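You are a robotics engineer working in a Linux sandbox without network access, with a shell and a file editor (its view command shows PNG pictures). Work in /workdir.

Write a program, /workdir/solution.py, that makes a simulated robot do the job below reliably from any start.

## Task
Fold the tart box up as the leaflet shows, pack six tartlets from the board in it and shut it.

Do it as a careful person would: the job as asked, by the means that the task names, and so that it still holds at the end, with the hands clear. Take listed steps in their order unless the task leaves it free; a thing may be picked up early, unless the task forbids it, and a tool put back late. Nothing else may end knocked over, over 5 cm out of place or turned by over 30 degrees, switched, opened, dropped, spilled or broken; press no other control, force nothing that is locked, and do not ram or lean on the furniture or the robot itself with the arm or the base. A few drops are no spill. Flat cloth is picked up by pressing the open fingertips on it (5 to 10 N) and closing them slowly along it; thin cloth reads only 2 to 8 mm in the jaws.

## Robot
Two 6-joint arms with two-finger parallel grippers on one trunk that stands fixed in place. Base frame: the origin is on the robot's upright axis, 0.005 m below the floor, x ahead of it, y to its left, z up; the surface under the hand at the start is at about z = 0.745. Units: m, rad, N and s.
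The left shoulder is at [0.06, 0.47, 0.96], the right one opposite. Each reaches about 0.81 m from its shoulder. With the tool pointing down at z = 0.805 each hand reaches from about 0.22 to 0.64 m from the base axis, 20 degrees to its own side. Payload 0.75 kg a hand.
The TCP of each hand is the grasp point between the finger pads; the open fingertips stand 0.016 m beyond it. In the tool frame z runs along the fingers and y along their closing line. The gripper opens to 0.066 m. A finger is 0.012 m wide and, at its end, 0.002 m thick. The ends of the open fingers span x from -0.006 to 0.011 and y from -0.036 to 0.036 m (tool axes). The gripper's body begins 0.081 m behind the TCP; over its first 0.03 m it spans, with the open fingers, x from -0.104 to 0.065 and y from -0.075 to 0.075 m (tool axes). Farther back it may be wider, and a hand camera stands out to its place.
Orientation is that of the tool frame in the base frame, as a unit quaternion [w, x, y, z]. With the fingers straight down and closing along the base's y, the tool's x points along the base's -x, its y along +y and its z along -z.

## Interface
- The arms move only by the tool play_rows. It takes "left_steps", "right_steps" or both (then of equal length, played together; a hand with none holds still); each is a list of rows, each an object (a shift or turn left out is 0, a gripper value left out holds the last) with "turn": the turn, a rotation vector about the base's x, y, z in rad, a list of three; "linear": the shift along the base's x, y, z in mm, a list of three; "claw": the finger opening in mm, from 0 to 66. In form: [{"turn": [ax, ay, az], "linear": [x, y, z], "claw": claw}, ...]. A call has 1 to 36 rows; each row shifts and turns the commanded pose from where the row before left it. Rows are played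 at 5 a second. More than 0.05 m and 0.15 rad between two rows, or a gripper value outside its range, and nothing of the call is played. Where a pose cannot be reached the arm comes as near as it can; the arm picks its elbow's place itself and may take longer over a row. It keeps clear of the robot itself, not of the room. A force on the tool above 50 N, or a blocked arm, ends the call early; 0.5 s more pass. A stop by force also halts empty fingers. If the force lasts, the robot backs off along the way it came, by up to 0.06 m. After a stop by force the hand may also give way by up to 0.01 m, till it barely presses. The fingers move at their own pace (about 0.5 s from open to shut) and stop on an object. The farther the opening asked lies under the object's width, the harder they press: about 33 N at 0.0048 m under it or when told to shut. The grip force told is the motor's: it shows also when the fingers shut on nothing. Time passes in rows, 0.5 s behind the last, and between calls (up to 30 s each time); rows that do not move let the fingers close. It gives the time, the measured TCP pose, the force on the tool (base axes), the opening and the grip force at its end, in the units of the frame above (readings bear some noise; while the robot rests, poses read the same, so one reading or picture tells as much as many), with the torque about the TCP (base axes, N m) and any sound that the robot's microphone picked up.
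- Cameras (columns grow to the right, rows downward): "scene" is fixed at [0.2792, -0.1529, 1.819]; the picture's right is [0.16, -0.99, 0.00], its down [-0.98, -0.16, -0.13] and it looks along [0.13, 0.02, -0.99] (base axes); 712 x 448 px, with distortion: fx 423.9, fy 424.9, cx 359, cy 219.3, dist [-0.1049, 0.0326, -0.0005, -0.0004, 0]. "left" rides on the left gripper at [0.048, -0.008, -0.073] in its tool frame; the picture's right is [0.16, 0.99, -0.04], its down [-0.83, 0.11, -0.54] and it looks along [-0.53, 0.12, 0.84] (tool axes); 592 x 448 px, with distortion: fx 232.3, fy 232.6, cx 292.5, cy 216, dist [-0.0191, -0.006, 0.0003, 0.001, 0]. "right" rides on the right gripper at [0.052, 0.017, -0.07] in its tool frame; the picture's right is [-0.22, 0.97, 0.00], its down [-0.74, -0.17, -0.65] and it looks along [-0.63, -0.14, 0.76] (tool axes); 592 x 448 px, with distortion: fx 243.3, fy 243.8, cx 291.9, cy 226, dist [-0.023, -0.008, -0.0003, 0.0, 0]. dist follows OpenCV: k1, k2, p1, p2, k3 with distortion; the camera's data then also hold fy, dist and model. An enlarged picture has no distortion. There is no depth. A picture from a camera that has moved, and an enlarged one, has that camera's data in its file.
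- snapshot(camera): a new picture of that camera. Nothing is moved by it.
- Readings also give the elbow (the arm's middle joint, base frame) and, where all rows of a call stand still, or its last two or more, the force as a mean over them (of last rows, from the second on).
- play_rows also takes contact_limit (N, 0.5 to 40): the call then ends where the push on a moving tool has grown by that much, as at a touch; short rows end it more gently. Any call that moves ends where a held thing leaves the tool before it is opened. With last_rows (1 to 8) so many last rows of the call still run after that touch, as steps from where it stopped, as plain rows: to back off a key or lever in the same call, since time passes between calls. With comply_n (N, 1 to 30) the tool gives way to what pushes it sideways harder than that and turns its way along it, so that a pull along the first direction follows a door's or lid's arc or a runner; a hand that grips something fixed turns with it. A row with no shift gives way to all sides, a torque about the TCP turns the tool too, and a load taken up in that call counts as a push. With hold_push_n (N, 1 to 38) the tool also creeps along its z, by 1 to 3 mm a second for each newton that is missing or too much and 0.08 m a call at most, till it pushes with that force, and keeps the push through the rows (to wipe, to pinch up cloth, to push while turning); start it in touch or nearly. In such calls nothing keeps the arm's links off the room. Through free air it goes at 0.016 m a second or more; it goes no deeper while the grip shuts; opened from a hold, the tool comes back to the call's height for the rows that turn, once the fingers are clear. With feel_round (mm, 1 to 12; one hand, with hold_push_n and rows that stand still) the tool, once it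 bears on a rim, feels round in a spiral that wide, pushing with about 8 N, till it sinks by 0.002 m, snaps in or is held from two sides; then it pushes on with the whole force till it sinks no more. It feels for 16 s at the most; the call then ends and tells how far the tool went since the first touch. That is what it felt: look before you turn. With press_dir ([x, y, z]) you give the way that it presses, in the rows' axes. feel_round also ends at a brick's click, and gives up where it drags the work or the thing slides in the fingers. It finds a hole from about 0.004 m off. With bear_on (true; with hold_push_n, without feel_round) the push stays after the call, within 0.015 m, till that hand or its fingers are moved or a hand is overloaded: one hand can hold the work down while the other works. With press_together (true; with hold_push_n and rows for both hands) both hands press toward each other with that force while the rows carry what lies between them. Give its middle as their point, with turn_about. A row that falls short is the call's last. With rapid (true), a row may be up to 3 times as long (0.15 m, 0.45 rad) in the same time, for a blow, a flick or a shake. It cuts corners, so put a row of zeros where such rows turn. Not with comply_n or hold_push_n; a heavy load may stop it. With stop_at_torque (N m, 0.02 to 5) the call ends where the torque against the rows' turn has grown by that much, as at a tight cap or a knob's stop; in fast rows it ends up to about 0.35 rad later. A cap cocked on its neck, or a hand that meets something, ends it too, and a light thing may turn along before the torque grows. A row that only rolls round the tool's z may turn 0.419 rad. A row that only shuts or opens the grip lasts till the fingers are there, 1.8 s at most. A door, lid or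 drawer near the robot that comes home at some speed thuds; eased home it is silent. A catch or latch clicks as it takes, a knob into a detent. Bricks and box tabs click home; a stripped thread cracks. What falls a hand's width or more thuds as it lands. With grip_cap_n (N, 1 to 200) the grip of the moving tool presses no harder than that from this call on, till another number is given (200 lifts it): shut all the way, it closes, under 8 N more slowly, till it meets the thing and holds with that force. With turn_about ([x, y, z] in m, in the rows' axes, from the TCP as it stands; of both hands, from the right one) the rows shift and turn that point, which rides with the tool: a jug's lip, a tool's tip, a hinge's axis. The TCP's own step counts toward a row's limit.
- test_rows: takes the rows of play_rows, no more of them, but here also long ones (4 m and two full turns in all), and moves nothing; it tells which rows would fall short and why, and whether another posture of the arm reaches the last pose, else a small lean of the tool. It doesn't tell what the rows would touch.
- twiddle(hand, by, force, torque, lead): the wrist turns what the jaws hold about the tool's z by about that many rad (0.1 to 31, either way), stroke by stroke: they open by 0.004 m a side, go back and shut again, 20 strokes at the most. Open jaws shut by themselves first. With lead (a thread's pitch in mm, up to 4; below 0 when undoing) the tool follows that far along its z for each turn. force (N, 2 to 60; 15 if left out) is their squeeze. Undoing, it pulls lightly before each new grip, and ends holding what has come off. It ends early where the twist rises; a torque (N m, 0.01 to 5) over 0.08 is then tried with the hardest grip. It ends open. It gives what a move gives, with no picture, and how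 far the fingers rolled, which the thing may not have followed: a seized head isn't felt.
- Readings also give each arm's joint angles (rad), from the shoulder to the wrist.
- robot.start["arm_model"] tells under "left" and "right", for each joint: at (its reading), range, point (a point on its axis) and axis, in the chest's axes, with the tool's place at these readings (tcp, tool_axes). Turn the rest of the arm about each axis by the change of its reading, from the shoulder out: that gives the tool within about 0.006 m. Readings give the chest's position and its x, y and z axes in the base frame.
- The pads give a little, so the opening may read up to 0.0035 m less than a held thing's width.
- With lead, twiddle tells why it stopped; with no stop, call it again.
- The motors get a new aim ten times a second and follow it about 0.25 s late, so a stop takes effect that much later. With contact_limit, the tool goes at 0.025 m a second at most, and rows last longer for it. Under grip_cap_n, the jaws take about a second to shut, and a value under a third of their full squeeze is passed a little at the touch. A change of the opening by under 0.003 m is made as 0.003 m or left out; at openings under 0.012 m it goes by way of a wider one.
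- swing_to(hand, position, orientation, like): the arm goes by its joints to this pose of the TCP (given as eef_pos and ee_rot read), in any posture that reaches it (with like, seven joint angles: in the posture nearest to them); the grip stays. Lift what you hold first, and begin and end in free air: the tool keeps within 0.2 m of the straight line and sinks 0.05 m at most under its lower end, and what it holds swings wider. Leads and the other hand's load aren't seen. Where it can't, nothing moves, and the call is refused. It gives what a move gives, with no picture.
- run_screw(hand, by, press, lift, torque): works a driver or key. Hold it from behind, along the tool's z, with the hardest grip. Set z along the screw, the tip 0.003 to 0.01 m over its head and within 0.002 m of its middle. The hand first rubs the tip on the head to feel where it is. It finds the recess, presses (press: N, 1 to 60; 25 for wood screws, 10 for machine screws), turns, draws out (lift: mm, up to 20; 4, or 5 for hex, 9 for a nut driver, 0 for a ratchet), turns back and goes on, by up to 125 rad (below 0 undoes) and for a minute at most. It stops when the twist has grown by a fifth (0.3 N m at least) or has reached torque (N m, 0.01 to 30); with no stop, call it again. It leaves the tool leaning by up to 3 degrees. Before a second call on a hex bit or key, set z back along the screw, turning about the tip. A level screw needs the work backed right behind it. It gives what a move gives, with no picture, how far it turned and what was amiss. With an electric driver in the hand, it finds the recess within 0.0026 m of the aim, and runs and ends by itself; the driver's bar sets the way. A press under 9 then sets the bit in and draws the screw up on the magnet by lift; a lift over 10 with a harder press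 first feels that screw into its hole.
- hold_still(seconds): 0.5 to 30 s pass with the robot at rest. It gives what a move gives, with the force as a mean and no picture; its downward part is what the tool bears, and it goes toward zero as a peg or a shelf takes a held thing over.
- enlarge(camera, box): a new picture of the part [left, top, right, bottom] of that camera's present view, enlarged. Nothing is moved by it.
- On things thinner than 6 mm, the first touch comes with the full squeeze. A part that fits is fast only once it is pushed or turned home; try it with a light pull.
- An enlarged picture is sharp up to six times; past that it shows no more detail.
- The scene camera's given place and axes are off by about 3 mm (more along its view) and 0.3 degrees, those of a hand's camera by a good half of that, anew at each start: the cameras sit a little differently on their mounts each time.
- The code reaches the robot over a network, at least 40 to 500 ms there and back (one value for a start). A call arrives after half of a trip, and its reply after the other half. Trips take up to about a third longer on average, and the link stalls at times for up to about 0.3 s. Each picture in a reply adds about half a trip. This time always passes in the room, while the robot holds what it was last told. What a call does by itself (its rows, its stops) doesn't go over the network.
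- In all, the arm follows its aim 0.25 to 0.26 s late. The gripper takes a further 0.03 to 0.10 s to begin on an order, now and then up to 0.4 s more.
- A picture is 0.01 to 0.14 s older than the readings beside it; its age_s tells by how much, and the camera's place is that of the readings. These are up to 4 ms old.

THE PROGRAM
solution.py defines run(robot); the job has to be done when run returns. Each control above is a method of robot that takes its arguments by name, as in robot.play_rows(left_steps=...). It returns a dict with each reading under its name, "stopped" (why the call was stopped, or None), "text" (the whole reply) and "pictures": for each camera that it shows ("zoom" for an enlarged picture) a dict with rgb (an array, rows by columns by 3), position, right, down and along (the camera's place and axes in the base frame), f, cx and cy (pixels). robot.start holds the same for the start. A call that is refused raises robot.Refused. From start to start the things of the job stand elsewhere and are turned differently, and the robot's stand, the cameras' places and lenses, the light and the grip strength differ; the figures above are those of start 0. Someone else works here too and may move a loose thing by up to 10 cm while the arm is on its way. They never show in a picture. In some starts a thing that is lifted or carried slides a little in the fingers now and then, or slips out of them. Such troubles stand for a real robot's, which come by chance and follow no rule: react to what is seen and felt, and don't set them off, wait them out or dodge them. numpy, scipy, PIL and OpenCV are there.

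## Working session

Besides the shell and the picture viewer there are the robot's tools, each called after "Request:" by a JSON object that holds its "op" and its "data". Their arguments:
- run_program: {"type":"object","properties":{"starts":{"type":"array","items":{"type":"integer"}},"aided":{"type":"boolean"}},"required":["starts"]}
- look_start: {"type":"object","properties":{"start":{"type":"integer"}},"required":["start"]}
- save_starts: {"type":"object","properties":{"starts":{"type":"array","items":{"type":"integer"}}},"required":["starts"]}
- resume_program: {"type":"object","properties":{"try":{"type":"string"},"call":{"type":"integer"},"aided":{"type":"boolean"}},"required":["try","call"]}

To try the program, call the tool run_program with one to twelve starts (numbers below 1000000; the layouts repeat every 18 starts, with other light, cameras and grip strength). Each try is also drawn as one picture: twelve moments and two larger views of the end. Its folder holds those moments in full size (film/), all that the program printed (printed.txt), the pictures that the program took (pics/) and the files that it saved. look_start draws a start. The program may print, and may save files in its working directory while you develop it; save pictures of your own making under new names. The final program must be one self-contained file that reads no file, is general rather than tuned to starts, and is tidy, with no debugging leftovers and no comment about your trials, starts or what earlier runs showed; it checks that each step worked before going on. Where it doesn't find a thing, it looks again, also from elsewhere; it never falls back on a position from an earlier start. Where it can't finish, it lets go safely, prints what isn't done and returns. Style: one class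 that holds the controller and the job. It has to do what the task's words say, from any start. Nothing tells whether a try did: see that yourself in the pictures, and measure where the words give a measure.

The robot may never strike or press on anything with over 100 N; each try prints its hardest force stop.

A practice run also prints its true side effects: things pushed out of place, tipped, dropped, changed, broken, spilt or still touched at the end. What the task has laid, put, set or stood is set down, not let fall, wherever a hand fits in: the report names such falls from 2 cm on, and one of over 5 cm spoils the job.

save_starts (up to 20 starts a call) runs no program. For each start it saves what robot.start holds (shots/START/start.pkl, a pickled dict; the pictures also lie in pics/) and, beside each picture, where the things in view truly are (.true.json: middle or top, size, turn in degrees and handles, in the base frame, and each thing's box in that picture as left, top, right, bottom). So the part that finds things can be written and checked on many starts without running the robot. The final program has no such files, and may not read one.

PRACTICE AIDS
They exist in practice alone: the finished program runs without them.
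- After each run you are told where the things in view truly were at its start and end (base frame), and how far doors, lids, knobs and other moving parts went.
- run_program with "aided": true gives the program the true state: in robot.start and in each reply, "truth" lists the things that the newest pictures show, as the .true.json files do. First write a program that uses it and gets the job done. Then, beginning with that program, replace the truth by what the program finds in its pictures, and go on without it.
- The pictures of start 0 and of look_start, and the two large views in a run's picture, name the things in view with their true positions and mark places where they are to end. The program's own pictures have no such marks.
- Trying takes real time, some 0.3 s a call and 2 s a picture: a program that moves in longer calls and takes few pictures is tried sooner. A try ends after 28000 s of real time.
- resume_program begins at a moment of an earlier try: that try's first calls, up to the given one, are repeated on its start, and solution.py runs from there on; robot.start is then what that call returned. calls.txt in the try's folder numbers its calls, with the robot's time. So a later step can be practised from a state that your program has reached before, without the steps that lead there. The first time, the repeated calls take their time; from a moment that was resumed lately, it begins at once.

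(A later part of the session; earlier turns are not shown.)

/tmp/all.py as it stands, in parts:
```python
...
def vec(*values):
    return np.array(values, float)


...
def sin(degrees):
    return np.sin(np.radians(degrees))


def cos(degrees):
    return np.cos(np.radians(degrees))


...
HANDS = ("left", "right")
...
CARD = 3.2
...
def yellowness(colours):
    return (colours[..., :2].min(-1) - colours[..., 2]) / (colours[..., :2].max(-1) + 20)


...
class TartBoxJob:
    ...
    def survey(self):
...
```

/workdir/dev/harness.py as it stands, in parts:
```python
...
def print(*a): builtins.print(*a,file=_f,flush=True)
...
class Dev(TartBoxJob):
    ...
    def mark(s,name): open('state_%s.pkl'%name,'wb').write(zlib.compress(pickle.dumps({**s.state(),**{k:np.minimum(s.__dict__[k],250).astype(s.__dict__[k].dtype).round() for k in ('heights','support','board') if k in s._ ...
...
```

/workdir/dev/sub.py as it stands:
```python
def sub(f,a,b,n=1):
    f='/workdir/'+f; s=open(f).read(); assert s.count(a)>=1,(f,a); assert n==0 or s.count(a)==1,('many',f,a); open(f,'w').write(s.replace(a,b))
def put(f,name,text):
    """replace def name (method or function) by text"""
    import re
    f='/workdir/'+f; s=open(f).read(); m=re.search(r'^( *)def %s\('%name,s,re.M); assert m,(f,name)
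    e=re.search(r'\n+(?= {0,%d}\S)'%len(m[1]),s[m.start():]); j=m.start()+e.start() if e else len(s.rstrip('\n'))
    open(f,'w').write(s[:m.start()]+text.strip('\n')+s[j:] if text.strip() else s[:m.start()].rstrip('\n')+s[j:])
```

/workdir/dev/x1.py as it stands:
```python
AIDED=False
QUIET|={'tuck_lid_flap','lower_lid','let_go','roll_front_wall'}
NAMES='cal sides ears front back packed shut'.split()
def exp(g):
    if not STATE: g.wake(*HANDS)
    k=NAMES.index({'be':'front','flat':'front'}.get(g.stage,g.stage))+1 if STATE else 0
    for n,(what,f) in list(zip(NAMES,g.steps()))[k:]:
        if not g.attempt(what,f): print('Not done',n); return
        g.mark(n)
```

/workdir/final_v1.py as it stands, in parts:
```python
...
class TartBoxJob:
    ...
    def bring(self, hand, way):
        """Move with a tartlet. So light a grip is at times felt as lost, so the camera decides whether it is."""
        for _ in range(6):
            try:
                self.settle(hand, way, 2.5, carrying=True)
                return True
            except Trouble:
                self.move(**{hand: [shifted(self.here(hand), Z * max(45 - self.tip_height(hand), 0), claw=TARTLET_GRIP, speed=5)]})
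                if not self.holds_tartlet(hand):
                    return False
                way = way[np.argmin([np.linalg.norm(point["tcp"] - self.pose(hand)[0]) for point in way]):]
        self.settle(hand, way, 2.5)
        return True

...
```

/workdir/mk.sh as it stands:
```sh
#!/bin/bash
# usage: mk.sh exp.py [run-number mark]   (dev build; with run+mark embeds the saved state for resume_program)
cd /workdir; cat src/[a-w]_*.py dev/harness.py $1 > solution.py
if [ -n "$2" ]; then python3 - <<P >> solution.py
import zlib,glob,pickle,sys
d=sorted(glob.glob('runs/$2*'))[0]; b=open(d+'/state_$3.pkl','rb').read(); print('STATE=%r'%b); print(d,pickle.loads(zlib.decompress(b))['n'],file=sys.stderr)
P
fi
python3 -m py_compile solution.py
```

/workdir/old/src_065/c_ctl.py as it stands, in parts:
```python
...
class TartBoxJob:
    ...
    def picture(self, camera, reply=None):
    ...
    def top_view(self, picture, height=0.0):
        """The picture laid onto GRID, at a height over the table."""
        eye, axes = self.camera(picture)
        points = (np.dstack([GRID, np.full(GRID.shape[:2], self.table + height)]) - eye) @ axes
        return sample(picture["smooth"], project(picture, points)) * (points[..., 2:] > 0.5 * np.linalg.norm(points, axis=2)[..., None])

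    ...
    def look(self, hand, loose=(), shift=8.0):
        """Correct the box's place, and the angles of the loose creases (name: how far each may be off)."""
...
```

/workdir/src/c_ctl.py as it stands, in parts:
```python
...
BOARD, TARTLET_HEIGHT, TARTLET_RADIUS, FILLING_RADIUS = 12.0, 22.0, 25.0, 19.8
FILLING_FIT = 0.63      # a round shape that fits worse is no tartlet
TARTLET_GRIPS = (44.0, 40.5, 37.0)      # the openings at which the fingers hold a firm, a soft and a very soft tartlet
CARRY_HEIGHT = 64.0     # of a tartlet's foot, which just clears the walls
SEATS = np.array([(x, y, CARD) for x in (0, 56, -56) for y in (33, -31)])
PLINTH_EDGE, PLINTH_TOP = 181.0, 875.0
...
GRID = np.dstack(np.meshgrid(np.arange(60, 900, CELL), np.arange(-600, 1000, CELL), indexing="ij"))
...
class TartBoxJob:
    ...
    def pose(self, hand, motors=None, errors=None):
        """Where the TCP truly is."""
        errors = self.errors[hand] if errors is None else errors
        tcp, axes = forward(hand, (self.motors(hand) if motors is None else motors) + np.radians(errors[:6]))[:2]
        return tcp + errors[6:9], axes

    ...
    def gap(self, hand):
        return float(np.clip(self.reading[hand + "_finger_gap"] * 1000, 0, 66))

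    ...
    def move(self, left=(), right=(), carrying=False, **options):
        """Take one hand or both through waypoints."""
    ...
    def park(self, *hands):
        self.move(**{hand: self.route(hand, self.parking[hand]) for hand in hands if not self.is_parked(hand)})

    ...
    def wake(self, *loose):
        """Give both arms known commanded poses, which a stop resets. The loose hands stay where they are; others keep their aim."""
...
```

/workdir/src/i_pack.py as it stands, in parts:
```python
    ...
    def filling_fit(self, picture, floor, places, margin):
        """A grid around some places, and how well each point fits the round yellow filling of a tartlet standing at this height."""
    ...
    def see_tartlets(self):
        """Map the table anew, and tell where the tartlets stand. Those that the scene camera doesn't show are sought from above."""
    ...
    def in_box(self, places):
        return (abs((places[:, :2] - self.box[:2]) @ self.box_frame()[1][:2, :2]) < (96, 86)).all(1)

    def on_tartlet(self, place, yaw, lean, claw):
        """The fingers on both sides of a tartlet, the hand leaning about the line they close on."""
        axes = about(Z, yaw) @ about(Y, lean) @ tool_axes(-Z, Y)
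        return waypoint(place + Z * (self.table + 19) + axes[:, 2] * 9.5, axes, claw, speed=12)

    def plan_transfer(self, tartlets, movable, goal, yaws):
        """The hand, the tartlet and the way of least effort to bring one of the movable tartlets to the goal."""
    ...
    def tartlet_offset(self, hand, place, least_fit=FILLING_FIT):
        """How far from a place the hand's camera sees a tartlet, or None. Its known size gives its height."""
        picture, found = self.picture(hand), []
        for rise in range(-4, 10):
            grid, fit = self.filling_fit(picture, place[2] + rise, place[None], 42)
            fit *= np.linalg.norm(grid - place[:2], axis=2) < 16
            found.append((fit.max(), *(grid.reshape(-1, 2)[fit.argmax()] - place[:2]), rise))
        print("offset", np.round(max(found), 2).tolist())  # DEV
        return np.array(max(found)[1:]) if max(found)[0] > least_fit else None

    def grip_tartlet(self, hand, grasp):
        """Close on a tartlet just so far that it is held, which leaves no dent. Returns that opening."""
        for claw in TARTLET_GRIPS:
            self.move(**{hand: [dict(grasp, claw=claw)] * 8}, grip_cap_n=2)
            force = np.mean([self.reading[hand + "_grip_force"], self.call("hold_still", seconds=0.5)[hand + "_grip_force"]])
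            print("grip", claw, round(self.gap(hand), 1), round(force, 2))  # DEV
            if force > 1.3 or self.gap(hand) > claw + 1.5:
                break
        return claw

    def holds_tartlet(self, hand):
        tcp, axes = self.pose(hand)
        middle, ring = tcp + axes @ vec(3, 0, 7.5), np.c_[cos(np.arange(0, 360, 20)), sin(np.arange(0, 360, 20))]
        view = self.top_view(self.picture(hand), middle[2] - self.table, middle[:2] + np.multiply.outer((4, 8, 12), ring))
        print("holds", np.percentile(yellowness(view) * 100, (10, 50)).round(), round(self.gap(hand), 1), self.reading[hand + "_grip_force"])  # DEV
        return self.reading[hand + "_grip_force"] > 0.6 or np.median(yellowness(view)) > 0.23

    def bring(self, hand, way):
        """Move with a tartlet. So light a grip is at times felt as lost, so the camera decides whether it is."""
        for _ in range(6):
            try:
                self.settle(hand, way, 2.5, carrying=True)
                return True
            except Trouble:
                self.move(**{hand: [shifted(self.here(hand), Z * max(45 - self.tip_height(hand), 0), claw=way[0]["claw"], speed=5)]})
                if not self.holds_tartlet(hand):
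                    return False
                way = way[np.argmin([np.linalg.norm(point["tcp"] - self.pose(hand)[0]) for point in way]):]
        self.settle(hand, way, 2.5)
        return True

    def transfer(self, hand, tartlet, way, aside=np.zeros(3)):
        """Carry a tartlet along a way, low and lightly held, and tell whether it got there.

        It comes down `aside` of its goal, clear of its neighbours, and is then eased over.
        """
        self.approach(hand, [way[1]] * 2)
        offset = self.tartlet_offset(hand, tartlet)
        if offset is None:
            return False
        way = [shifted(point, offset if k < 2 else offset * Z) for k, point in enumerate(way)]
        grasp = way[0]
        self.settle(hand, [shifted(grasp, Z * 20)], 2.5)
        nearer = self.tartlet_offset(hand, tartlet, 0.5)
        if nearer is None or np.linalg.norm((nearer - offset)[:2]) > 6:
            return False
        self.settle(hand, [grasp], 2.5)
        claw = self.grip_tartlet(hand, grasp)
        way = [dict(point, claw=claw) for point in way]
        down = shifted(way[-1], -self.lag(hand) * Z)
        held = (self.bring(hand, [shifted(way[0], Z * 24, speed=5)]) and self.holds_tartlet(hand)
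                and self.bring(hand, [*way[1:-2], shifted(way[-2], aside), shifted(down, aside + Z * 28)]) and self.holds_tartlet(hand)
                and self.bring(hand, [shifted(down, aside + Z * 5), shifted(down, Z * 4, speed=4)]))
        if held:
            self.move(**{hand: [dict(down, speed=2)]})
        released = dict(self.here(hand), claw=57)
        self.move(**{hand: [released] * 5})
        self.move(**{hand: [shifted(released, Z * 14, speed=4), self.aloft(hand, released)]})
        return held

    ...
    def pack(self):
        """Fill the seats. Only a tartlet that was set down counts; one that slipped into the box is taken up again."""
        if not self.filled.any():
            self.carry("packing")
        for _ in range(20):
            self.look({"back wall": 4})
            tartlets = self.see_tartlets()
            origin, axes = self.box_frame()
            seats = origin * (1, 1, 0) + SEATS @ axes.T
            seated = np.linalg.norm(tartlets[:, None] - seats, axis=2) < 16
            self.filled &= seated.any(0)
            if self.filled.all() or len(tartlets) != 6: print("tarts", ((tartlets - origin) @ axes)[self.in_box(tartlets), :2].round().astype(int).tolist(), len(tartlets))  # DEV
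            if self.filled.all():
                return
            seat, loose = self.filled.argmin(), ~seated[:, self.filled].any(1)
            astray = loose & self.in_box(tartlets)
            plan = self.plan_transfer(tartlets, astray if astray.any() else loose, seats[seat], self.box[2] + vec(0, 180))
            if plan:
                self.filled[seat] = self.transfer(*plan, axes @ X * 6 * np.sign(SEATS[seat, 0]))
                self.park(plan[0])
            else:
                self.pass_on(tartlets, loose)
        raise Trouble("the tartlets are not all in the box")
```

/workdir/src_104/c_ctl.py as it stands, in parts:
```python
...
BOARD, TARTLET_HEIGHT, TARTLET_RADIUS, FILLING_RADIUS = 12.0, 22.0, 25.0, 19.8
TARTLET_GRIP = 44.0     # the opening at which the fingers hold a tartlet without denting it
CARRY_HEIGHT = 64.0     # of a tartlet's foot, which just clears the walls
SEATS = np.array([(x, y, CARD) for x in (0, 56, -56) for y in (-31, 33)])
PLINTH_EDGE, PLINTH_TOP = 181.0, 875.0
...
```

```bash
cd /workdir && cat > /tmp/e.py <<'E'
exec(open('dev/sub.py').read())
sub('src/c_ctl.py','''TARTLET_GRIPS = (44.0, 40.5, 37.0)      # the openings at which the fingers hold a firm, a soft and a very soft tartlet
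''','''TARTLET_GRIP = 44.0     # the opening at which the fingers hold a tartlet without denting it
GRIP_DEPTH = 9.5        # how far the fingertips then reach past its rim
''')
put('src/i_pack.py','grip_tartlet','')
sub('src/i_pack.py','axes[:, 2] * 9.5','axes[:, 2] * GRIP_DEPTH')
sub('src/i_pack.py','claw=way[0]["claw"], speed=5','claw=TARTLET_GRIP, speed=5')
sub('src/i_pack.py','''        claw = self.grip_tartlet(hand, grasp)
        way = [dict(point, claw=claw) for point in way]
''','''        way = [dict(point, claw=TARTLET_GRIP) for point in way]
        self.move(**{hand: way[:1] * 8}, grip_cap_n=2)
''')
put('src/i_pack.py','holds_tartlet','''
    def holds_tartlet(self, hand):
        """Whether a tartlet shows between the fingers, other than one that stands below them."""
        (tcp, axes), picture = self.pose(hand), self.picture(hand)
        middle, ring = tcp + axes @ vec(3, 0, 17 - GRIP_DEPTH), np.c_[cos(np.arange(0, 360, 20)), sin(np.arange(0, 360, 20))]
        view = self.top_view(picture, middle[2] - self.table, middle[:2] + np.multiply.outer((4, 8, 12), ring))
        below = self.filling_fit(picture, CARD if self.in_box(middle[None])[0] else BOARD, middle[None], 50)[1][25:-25, 25:-25]
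        print("holds", round(np.median(yellowness(view)), 2), round(below.max(), 2), round(self.gap(hand), 1), self.reading[hand + "_grip_force"])  # DEV
        return below.max() < FILLING_FIT and (np.median(yellowness(view)) > 0.23 or self.reading[hand + "_grip_force"] > 1.5)
''')
E
python3 /tmp/e.py; cat runs/15[45]*/out.txt runs/138*/out.txt | grep '^holds' | tr -d '[]' | awk '$3<30{printf "%d/%s ", $3,$5}'; cat > dev/x9.py <<'E'
AIDED=False
def exp(g):
    global GRIP_DEPTH
    g.wake(*HANDS); g.survey(); g.mark('cal'); g.quiet=True
    for k in range(24):
        GRIP_DEPTH=(9.5,13.5)[k%2]
        if k%4==0 or not ok:
            g.park(*HANDS); T=g.see_tartlets()
            order=np.linalg.norm(T[:,:2]-GRID[g.board>0].mean(0),axis=1).argsort()
            for j in np.roll(order[:3],k//4):
                plan=g.plan_transfer(T,np.arange(len(T))==j,T[j],range(0,360,30))
                if plan: break
        plan=g.plan_transfer(T,np.arange(len(T))==j,T[j],range(0,360,30))
        ok=g.transfer(*plan); print('RES',GRIP_DEPTH,int(ok))
E
./mk.sh dev/x9.py
```

```text
18/0.0 24/0.0 23/0.7 24/1.0 21/1.5 27/1.6 26/3.7 29/3.6 28/3.0 23/3.3 6/0.0 7/0.1 7/0.1 11/0.0 11/0.1 11/0.1 11/0.2 11/0.0 10/0.1 12/0.1 26/0.0 28/1.9 28/0.9 17/0.2 19/0.9 29/1.6 25/0.7 25/1.0 25/1.4 24/0.7 10/0.0 27/0.9 18/0.0 20/0.0 27/1.7 -3/0.0 -1/0.0 -1/0.1 27/1.9 23/1.8 -4/0.0 29/4.2 -10/0.1 28/1.1 
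```

Request:
{"op": "run_program", "data": {"starts": [312,301,309,318,322], "aided": true}}

```text
start 312: the program ran to its end; ended at 815 s after 522 calls; force stops 0; side effects: tartlet broken; tartlet was let fall 5 cm into its place; picture: runs/156_start312/film.png
truly, at the start (base frame, m): tart box middle [0.462, 0.301, 0.735], turned -6.0 degrees; tartlet middle [0.402, -0.023, 0.757], turned 88.0 degrees; tart box inside top [0.462, 0.302, 0.737], turned -6.0 degrees; tartlet middle [0.363, -0.078, 0.757], turned 148.0 degrees; tartlet middle [0.385, -0.172, 0.757], turned -105.0 degrees; tartlet middle [0.499, -0.056, 0.757], turned 116.0 degrees; tartlet middle [0.438, -0.12, 0.757], turned 15.0 degrees; tartlet middle [0.33, -0.142, 0.757], turned 54.0 degrees; tart box left front ear middle [0.332, 0.201, 0.735], turned to -0.0 degrees (shut 90.0, open 0.0); tart box front wall middle [0.451, 0.191, 0.735], turned to -0.0 degrees (shut 90.0, open 0.0); tart box wall top middle [0.449, 0.164, 0.735], turned to -0.0 degrees (shut 90.0, open 0.0); board middle [0.396, -0.104, 0.74], turned 142.0 degrees; tart box inner wall middle [0.446, 0.138, 0.735], turned to 0.0 degrees (shut 90.0, open 0.0); tart box left side middle [0.342, 0.312, 0.735], turned to 0.0 degrees (shut 90.0, open 0.0); tart box right front ear middle [0.57, 0.177, 0.735], turned to -0.0 degrees (shut 90.0, open 0.0); tart box left back ear middle [0.353, 0.422, 0.735], turned to 0.0 degrees (shut 90.0, open 0.0)
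truly, at the end (base frame, m): tart box middle [0.462, 0.301, 0.735], turned -6.0 degrees; tartlet middle [0.444, -0.116, 0.753], turned 16.0 degrees; tart box inside top [0.462, 0.302, 0.737], turned -6.0 degrees; tartlet middle [0.396, -0.147, 0.757], turned -95.0 degrees; tartlet middle [0.362, -0.066, 0.757], turned 154.0 degrees; tartlet middle [0.499, -0.055, 0.757], turned 116.0 degrees; tartlet middle [0.33, -0.142, 0.757], turned 54.0 degrees; tartlet middle [0.402, -0.022, 0.757], turned 88.0 degrees; board middle [0.396, -0.102, 0.74], turned 142.0 degrees; tart box inner wall middle [0.446, 0.138, 0.735], turned to 0.0 degrees (shut 90.0, open 0.0); tart box wall top middle [0.449, 0.164, 0.735], turned to -0.0 degrees (shut 90.0, open 0.0); tart box front wall middle [0.451, 0.191, 0.735], turned to -0.0 degrees (shut 90.0, open 0.0); tart box left lid wing middle [0.374, 0.529, 0.735], turned to 0.0 degrees (shut 90.0, open 0.0); tart box right front ear middle [0.57, 0.177, 0.735], turned to -0.0 degrees (shut 90.0, open 0.0); tart box left front ear middle [0.332, 0.201, 0.735], turned to -0.0 degrees (shut 90.0, open 0.0); tart box lid flap middle [0.493, 0.615, 0.735], turned to 0.0 degrees (shut 90.0, open 0.0)
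truly, parts that move: tart box left front ear turns from 90 (shut) to 0 (open) degrees: -0 at the start, -0 to -0 on the way, -0 at the end; tart box front wall turns from 90 (shut) to 0 (open) degrees: -0 at the start, -0 to -0 on the way, -0 at the end; tart box wall top turns from 90 (shut) to 0 (open) degrees: -0 at the start, -0 to -0 on the way, -0 at the end; tart box inner wall turns from 90 (shut) to 0 (open) degrees: 0 at the start, 0 to 0 on the way, 0 at the end; tart box left side turns from 90 (shut) to 0 (open) degrees: 0 at the start, 0 to 0 on the way, 0 at the end; tart box right front ear turns from 90 (shut) to 0 (open) degrees: -0 at the start, -0 to -0 on the way, -0 at the end; tart box left back ear turns from 90 (shut) to 0 (open) degrees: 0 at the start, 0 to 0 on the way, 0 at the end; tart box left lid wing turns from 90 (shut) to 0 (open) degrees: 0 at the start, 0 to 0 on the way, 0 at the end

start 301: the program ran to its end; ended at 972 s after 532 calls; force stops 0; side effects: none; picture: runs/156_start301/film.png
truly, at the start (base frame, m): tart box middle [0.41, 0.185, 0.734], turned 2.0 degrees; tartlet middle [0.46, -0.077, 0.755], turned -155.0 degrees; tart box inside top [0.41, 0.186, 0.736], turned 2.0 degrees; tartlet middle [0.536, -0.173, 0.755], turned 121.0 degrees; tartlet middle [0.547, -0.06, 0.755], turned 45.0 degrees; tartlet middle [0.446, -0.147, 0.755], turned -62.0 degrees; tartlet middle [0.377, -0.162, 0.755], turned -76.0 degrees; tartlet middle [0.396, -0.04, 0.755], turned -115.0 degrees; tart box left front ear middle [0.294, 0.068, 0.734], turned to -0.0 degrees (shut 90.0, open 0.0); tart box left side middle [0.29, 0.18, 0.734], turned to 0.0 degrees (shut 90.0, open 0.0); tart box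 front wall middle [0.414, 0.075, 0.734], turned to -0.0 degrees (shut 90.0, open 0.0); tart box wall top middle [0.415, 0.048, 0.734], turned to -0.0 degrees (shut 90.0, open 0.0); tart box inner wall middle [0.416, 0.021, 0.734], turned to 0.0 degrees (shut 90.0, open 0.0); board middle [0.462, -0.109, 0.739], turned -98.0 degrees; tart box left back ear middle [0.286, 0.29, 0.734], turned to 0.0 degrees (shut 90.0, open 0.0); tart box back wall middle [0.406, 0.295, 0.734], turned to -0.0 degrees (shut 90.0, open 0.0)
truly, at the end (base frame, m): tart box middle [0.41, 0.185, 0.734], turned 2.0 degrees; tartlet middle [0.488, -0.087, 0.755], turned 29.0 degrees; tart box inside top [0.41, 0.186, 0.736], turned 2.0 degrees; tartlet middle [0.537, -0.165, 0.755], turned 118.0 degrees; tartlet middle [0.45, -0.147, 0.755], turned -62.0 degrees; tartlet middle [0.396, -0.042, 0.755], turned -116.0 degrees; tartlet middle [0.376, -0.163, 0.755], turned -76.0 degrees; tartlet middle [0.547, -0.062, 0.755], turned 45.0 degrees; board middle [0.461, -0.112, 0.739], turned -99.0 degrees; tart box inner wall middle [0.416, 0.021, 0.734], turned to 0.0 degrees (shut 90.0, open 0.0); tart box wall top middle [0.415, 0.048, 0.734], turned to -0.0 degrees (shut 90.0, open 0.0); tart box front wall middle [0.414, 0.075, 0.734], turned to -0.0 degrees (shut 90.0, open 0.0); tart box right front ear middle [0.534, 0.077, 0.734], turned to -0.0 degrees (shut 90.0, open 0.0); tart box left front ear middle [0.294, 0.068, 0.734], turned to -0.0 degrees (shut 90.0, open 0.0); tart box lid flap middle [0.398, 0.5, 0.734], turned to 0.0 degrees (shut 90.0, open 0.0); tart box right side middle [0.53, 0.189, 0.734], turned to 0.0 degrees (shut 90.0, open 0.0)
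truly, parts that move: tart box left front ear turns from 90 (shut) to 0 (open) degrees: -0 at the start, -0 to -0 on the way, -0 at the end; tart box left side turns from 90 (shut) to 0 (open) degrees: 0 at the start, 0 to 0 on the way, 0 at the end; tart box front wall turns from 90 (shut) to 0 (open) degrees: -0 at the start, -0 to -0 on the way, -0 at the end; tart box wall top turns from 90 (shut) to 0 (open) degrees: -0 at the start, -0 to -0 on the way, -0 at the end; tart box inner wall turns from 90 (shut) to 0 (open) degrees: 0 at the start, 0 to 0 on the way, 0 at the end; tart box left back ear turns from 90 (shut) to 0 (open) degrees: 0 at the start, 0 to 0 on the way, 0 at the end; tart box back wall turns from 90 (shut) to 0 (open) degrees: -0 at the start, -0 to -0 on the way, -0 at the end; tart box lid flap turns from 90 (shut) to 0 (open) degrees: 0 at the start, 0 to 0 on the way, 0 at the end

start 309: the program ran to its end; ended at 711 s after 514 calls; force stops 0; side effects: none; picture: runs/156_start309/film.png
truly, at the start (base frame, m): tart box middle [0.477, 0.079, 0.749], turned -29.0 degrees; tartlet middle [0.32, -0.295, 0.77], turned -119.0 degrees; tart box inside top [0.477, 0.08, 0.751], turned -29.0 degrees; tartlet middle [0.516, -0.2, 0.77], turned 80.0 degrees; tartlet middle [0.324, -0.182, 0.77], turned -155.0 degrees; tartlet middle [0.397, -0.282, 0.77], turned 29.0 degrees; tartlet middle [0.413, -0.222, 0.77], turned -170.0 degrees; tartlet middle [0.501, -0.28, 0.77], turned 15.0 degrees; board middle [0.411, -0.25, 0.754], turned 87.0 degrees; tart box left front ear middle [0.317, 0.04, 0.749], turned to -0.0 degrees (shut 90.0, open 0.0); tart box left side middle [0.372, 0.138, 0.749], turned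 to 0.0 degrees (shut 90.0, open 0.0); tart box front wall middle [0.422, -0.017, 0.749], turned to -0.0 degrees (shut 90.0, open 0.0); tart box wall top middle [0.409, -0.041, 0.749], turned to -0.0 degrees (shut 90.0, open 0.0); tart box inner wall middle [0.396, -0.064, 0.749], turned to 0.0 degrees (shut 90.0, open 0.0); tart box left back ear middle [0.426, 0.233, 0.749], turned to 0.0 degrees (shut 90.0, open 0.0); tart box right front ear middle [0.526, -0.078, 0.749], turned to -0.0 degrees (shut 90.0, open 0.0)
truly, at the end (base frame, m): tart box middle [0.477, 0.079, 0.749], turned -29.0 degrees; tartlet middle [0.399, -0.274, 0.77], turned 27.0 degrees; tart box inside top [0.477, 0.08, 0.751], turned -29.0 degrees; tartlet middle [0.524, -0.259, 0.77], turned 8.0 degrees; tartlet middle [0.324, -0.293, 0.77], turned -124.0 degrees; tartlet middle [0.415, -0.219, 0.77], turned -176.0 degrees; tartlet middle [0.516, -0.2, 0.77], turned 80.0 degrees; tartlet middle [0.324, -0.182, 0.77], turned -155.0 degrees; board middle [0.41, -0.25, 0.754], turned 87.0 degrees; tart box inner wall middle [0.396, -0.064, 0.749], turned to 0.0 degrees (shut 90.0, open 0.0); tart box wall top middle [0.409, -0.041, 0.749], turned to -0.0 degrees (shut 90.0, open 0.0); tart box right front ear middle [0.526, -0.078, 0.749], turned to -0.0 degrees (shut 90.0, open 0.0); tart box front wall middle [0.422, -0.017, 0.749], turned to -0.0 degrees (shut 90.0, open 0.0); tart box left front ear middle [0.317, 0.04, 0.749], turned to -0.0 degrees (shut 90.0, open 0.0); tart box right side middle [0.581, 0.019, 0.749], turned to 0.0 degrees (shut 90.0, open 0.0); tart box left side middle [0.372, 0.138, 0.749], turned to 0.0 degrees (shut 90.0, open 0.0)
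truly, parts that move: tart box left front ear turns from 90 (shut) to 0 (open) degrees: -0 at the start, -0 to -0 on the way, -0 at the end; tart box left side turns from 90 (shut) to 0 (open) degrees: 0 at the start, 0 to 0 on the way, 0 at the end; tart box front wall turns from 90 (shut) to 0 (open) degrees: -0 at the start, -0 to -0 on the way, -0 at the end; tart box wall top turns from 90 (shut) to 0 (open) degrees: -0 at the start, -0 to -0 on the way, -0 at the end; tart box inner wall turns from 90 (shut) to 0 (open) degrees: 0 at the start, 0 to 0 on the way, 0 at the end; tart box left back ear turns from 90 (shut) to 0 (open) degrees: 0 at the start, 0 to 0 on the way, 0 at the end; tart box right front ear turns from 90 (shut) to 0 (open) degrees: -0 at the start, -0 to -0 on the way, -0 at the end; tart box left lid wing turns from 90 (shut) to 0 (open) degrees: 0 at the start, 0 to 0 on the way, 0 at the end

start 318: the program ran to its end; ended at 770 s after 545 calls; force stops 0; side effects: none; picture: runs/156_start318/film.png
truly, at the start (base frame, m): tart box middle [0.401, 0.203, 0.748], turned 17.0 degrees; tartlet middle [0.444, -0.282, 0.769], turned -179.0 degrees; tart box inside top [0.4, 0.205, 0.75], turned 17.0 degrees; tartlet middle [0.501, -0.198, 0.769], turned -59.0 degrees; tartlet middle [0.411, -0.204, 0.769], turned -67.0 degrees; tartlet middle [0.58, -0.148, 0.769], turned 57.0 degrees; tartlet middle [0.498, -0.091, 0.769], turned -15.0 degrees; tartlet middle [0.424, -0.143, 0.769], turned 8.0 degrees; tart box left front ear middle [0.319, 0.06, 0.748], turned to -0.0 degrees (shut 90.0, open 0.0); tart box front wall middle [0.433, 0.098, 0.748], turned to -0.0 degrees (shut 90.0, open 0.0); tart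 box wall top middle [0.441, 0.072, 0.748], turned to -0.0 degrees (shut 90.0, open 0.0); tart box inner wall middle [0.449, 0.047, 0.748], turned to 0.0 degrees (shut 90.0, open 0.0); tart box left side middle [0.286, 0.168, 0.748], turned to 0.0 degrees (shut 90.0, open 0.0); board middle [0.479, -0.18, 0.753], turned -45.0 degrees; tart box right front ear middle [0.549, 0.131, 0.748], turned to -0.0 degrees (shut 90.0, open 0.0); tart box left back ear middle [0.254, 0.272, 0.748], turned to 0.0 degrees (shut 90.0, open 0.0)
truly, at the end (base frame, m): tart box middle [0.401, 0.203, 0.748], turned 17.0 degrees; tartlet middle [0.501, -0.19, 0.769], turned -64.0 degrees; tart box inside top [0.4, 0.205, 0.75], turned 17.0 degrees; tartlet middle [0.425, -0.179, 0.769], turned -97.0 degrees; tartlet middle [0.426, -0.13, 0.769], turned 7.0 degrees; tartlet middle [0.579, -0.147, 0.769], turned 56.0 degrees; tartlet middle [0.497, -0.089, 0.769], turned -15.0 degrees; tartlet middle [0.443, -0.28, 0.769], turned -179.0 degrees; board middle [0.478, -0.177, 0.753], turned -45.0 degrees; tart box inner wall middle [0.449, 0.047, 0.748], turned to 0.0 degrees (shut 90.0, open 0.0); tart box wall top middle [0.441, 0.072, 0.748], turned to -0.0 degrees (shut 90.0, open 0.0); tart box left front ear middle [0.319, 0.06, 0.748], turned to -0.0 degrees (shut 90.0, open 0.0); tart box front wall middle [0.433, 0.098, 0.748], turned to -0.0 degrees (shut 90.0, open 0.0); tart box lid flap middle [0.307, 0.505, 0.748], turned to 0.0 degrees (shut 90.0, open 0.0); tart box right front ear middle [0.549, 0.131, 0.748], turned to -0.0 degrees (shut 90.0, open 0.0); tart box lid middle [0.337, 0.409, 0.748], turned to 0.0 degrees (shut 90.0, open 0.0)
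truly, parts that move: tart box left front ear turns from 90 (shut) to 0 (open) degrees: -0 at the start, -0 to -0 on the way, -0 at the end; tart box front wall turns from 90 (shut) to 0 (open) degrees: -0 at the start, -0 to -0 on the way, -0 at the end; tart box wall top turns from 90 (shut) to 0 (open) degrees: -0 at the start, -0 to -0 on the way, -0 at the end; tart box inner wall turns from 90 (shut) to 0 (open) degrees: 0 at the start, 0 to 0 on the way, 0 at the end; tart box left side turns from 90 (shut) to 0 (open) degrees: 0 at the start, 0 to 0 on the way, 0 at the end; tart box right front ear turns from 90 (shut) to 0 (open) degrees: -0 at the start, -0 to -0 on the way, -0 at the end; tart box left back ear turns from 90 (shut) to 0 (open) degrees: 0 at the start, 0 to 0 on the way, 0 at the end; tart box lid flap turns from 90 (shut) to 0 (open) degrees: 0 at the start, 0 to 0 on the way, 0 at the end

start 322: the program ran to its end; ended at 709 s after 512 calls; force stops 0; side effects: none; picture: runs/156_start322/film.png
truly, at the start (base frame, m): tart box middle [0.372, 0.431, 0.75], turned -5.0 degrees; tartlet middle [0.435, -0.114, 0.771], turned -11.0 degrees; tart box inside top [0.372, 0.433, 0.752], turned -5.0 degrees; tartlet middle [0.513, -0.052, 0.771], turned 74.0 degrees; tartlet middle [0.328, -0.144, 0.771], turned -139.0 degrees; tartlet middle [0.299, -0.076, 0.771], turned 89.0 degrees; tartlet middle [0.463, 0.014, 0.771], turned -50.0 degrees; tartlet middle [0.399, -0.009, 0.771], turned -6.0 degrees; board middle [0.41, -0.069, 0.755], turned -65.0 degrees; tart box inner wall middle [0.358, 0.268, 0.75], turned to 0.0 degrees (shut 90.0, open 0.0); tart box wall top middle [0.36, 0.294, 0.75], turned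 to -0.0 degrees (shut 90.0, open 0.0); tart box front wall middle [0.362, 0.321, 0.75], turned to -0.0 degrees (shut 90.0, open 0.0); tart box left front ear middle [0.243, 0.329, 0.75], turned to -0.0 degrees (shut 90.0, open 0.0); tart box right front ear middle [0.482, 0.309, 0.75], turned to -0.0 degrees (shut 90.0, open 0.0); tart box left side middle [0.252, 0.441, 0.75], turned to 0.0 degrees (shut 90.0, open 0.0); tart box right side middle [0.491, 0.421, 0.75], turned to 0.0 degrees (shut 90.0, open 0.0)
truly, at the end (base frame, m): tart box middle [0.372, 0.431, 0.75], turned -5.0 degrees; tartlet middle [0.433, -0.111, 0.771], turned -12.0 degrees; tart box inside top [0.372, 0.433, 0.752], turned -5.0 degrees; tartlet middle [0.463, 0.016, 0.771], turned -86.0 degrees; tartlet middle [0.399, -0.003, 0.771], turned -11.0 degrees; tartlet middle [0.298, -0.074, 0.771], turned 90.0 degrees; tartlet middle [0.326, -0.142, 0.771], turned -138.0 degrees; tartlet middle [0.512, -0.05, 0.771], turned 74.0 degrees; board middle [0.408, -0.065, 0.755], turned -65.0 degrees; tart box left lid wing middle [0.28, 0.658, 0.75], turned to 0.0 degrees (shut 90.0, open 0.0); tart box left back ear middle [0.261, 0.55, 0.75], turned to 0.0 degrees (shut 90.0, open 0.0); tart box inner wall middle [0.358, 0.268, 0.75], turned to 0.0 degrees (shut 90.0, open 0.0); tart box lid middle [0.389, 0.646, 0.75], turned to 0.0 degrees (shut 90.0, open 0.0); tart box back wall middle [0.381, 0.541, 0.75], turned to -0.0 degrees (shut 90.0, open 0.0); tart box lid flap middle [0.397, 0.746, 0.75], turned to 0.0 degrees (shut 90.0, open 0.0); tart box wall top middle [0.36, 0.294, 0.75], turned to -0.0 degrees (shut 90.0, open 0.0)
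truly, parts that move: tart box inner wall turns from 90 (shut) to 0 (open) degrees: 0 at the start, 0 to 0 on the way, 0 at the end; tart box wall top turns from 90 (shut) to 0 (open) degrees: -0 at the start, -0 to -0 on the way, -0 at the end; tart box front wall turns from 90 (shut) to 0 (open) degrees: -0 at the start, -0 to -0 on the way, -0 at the end; tart box left front ear turns from 90 (shut) to 0 (open) degrees: -0 at the start, -0 to -0 on the way, -0 at the end; tart box right front ear turns from 90 (shut) to 0 (open) degrees: -0 at the start, -0 to -0 on the way, -0 at the end; tart box left side turns from 90 (shut) to 0 (open) degrees: 0 at the start, 0 to 0 on the way, 0 at the end; tart box right side turns from 90 (shut) to 0 (open) degrees: 0 at the start, 0 to 0 on the way, 0 at the end; tart box left lid wing turns from 90 (shut) to 0 (open) degrees: 0 at the start, 0 to 0 on the way, 0 at the end
```

```bash
cd /workdir && for s in 312 301 309 318 322; do for D in 9.5 13.5; do echo -n "$s $D: "; awk -v D=$D -v S=$s '/^holds/{h=h sprintf("%d,%d,%s ",$2*100,$3*100,$5); f+=$5; n++} /^RES/{ if($2==D){ if($3==1){ok++; F+=f/n; if(S==312) printf "+[%s] ",h} else printf "-[%s] ",h}; h="";f=0;n=0} END{printf " ok=%d F=%.2f\n",ok,F/(ok+1e-9)}' runs/156_start$s/out.txt; done; done; grep -h '^holds' runs/156*/out.txt | awk '{print int($3*10)}' | sort -n | uniq -c | tr '\n' ' '
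```

```text
312 9.5: -[42,86,0.1 ] -[42,87,0.0 ] -[43,83,0.1 ] -[51,41,0.9 44,84,0.0 ] -[50,43,0.7 41,82,0.0 ] -[49,61,1.0 42,83,0.1 ] -[42,69,0.2 ] -[41,64,0.1 ] -[52,53,0.8 42,87,0.0 ] -[51,56,0.9 43,86,0.1 ] -[43,86,0.1 ] -[38,86,0.1 ]  ok=0 F=0.00
312 13.5: -[52,44,1.1 39,84,0.1 ] +[51,45,0.3 48,59,0.2 ] +[52,43,0.1 51,40,0.6 ] +[50,43,0.9 51,43,0.6 ] +[50,45,0.1 50,43,1.2 ] +[50,44,0.6 50,41,0.6 ] +[51,54,0.5 51,49,0.8 ] +[51,52,0.3 51,55,0.5 ] +[51,44,1.2 50,44,0.4 ] +[50,42,0.7 51,37,0.7 ] +[50,50,0.7 50,48,1.3 ] -[38,65,0.0 ]  ok=10 F=0.61
301 9.5: -[25,77,0.0 ]  ok=11 F=0.76
301 13.5: -[37,79,0.2 ] -[34,75,0.0 ]  ok=10 F=0.53
309 9.5: -[48,83,0.0 ]  ok=11 F=0.57
309 13.5: -[44,84,0.0 ]  ok=11 F=0.63
318 9.5: -[56,76,0.0 ]  ok=11 F=1.89
318 13.5:  ok=12 F=1.13
322 9.5:  ok=12 F=0.95
322 13.5:  ok=12 F=0.62
     11 3     152 4      46 5       5 6       4 7      13 8 
```

```bash
cd /workdir && cat > /tmp/e.py <<'E'
exec(open('dev/sub.py').read())
sub('src/c_ctl.py','GRIP_DEPTH = 9.5        #','GRIP_DEPTH = 13.5       #')
sub('src/c_ctl.py','for y in (33, -31)','for y in (34, -30)')
sub('src/i_pack.py','range(-4, 10)','range(-3, 10)')
sub('src/i_pack.py','''        for _ in range(20):
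            self.look({"back wall": 4})''','''        for _ in range(25):
            self.look({"back wall": 4})''')
E
python3 /tmp/e.py; ./mk.sh dev/x1.py
```

```text
(no output)
```

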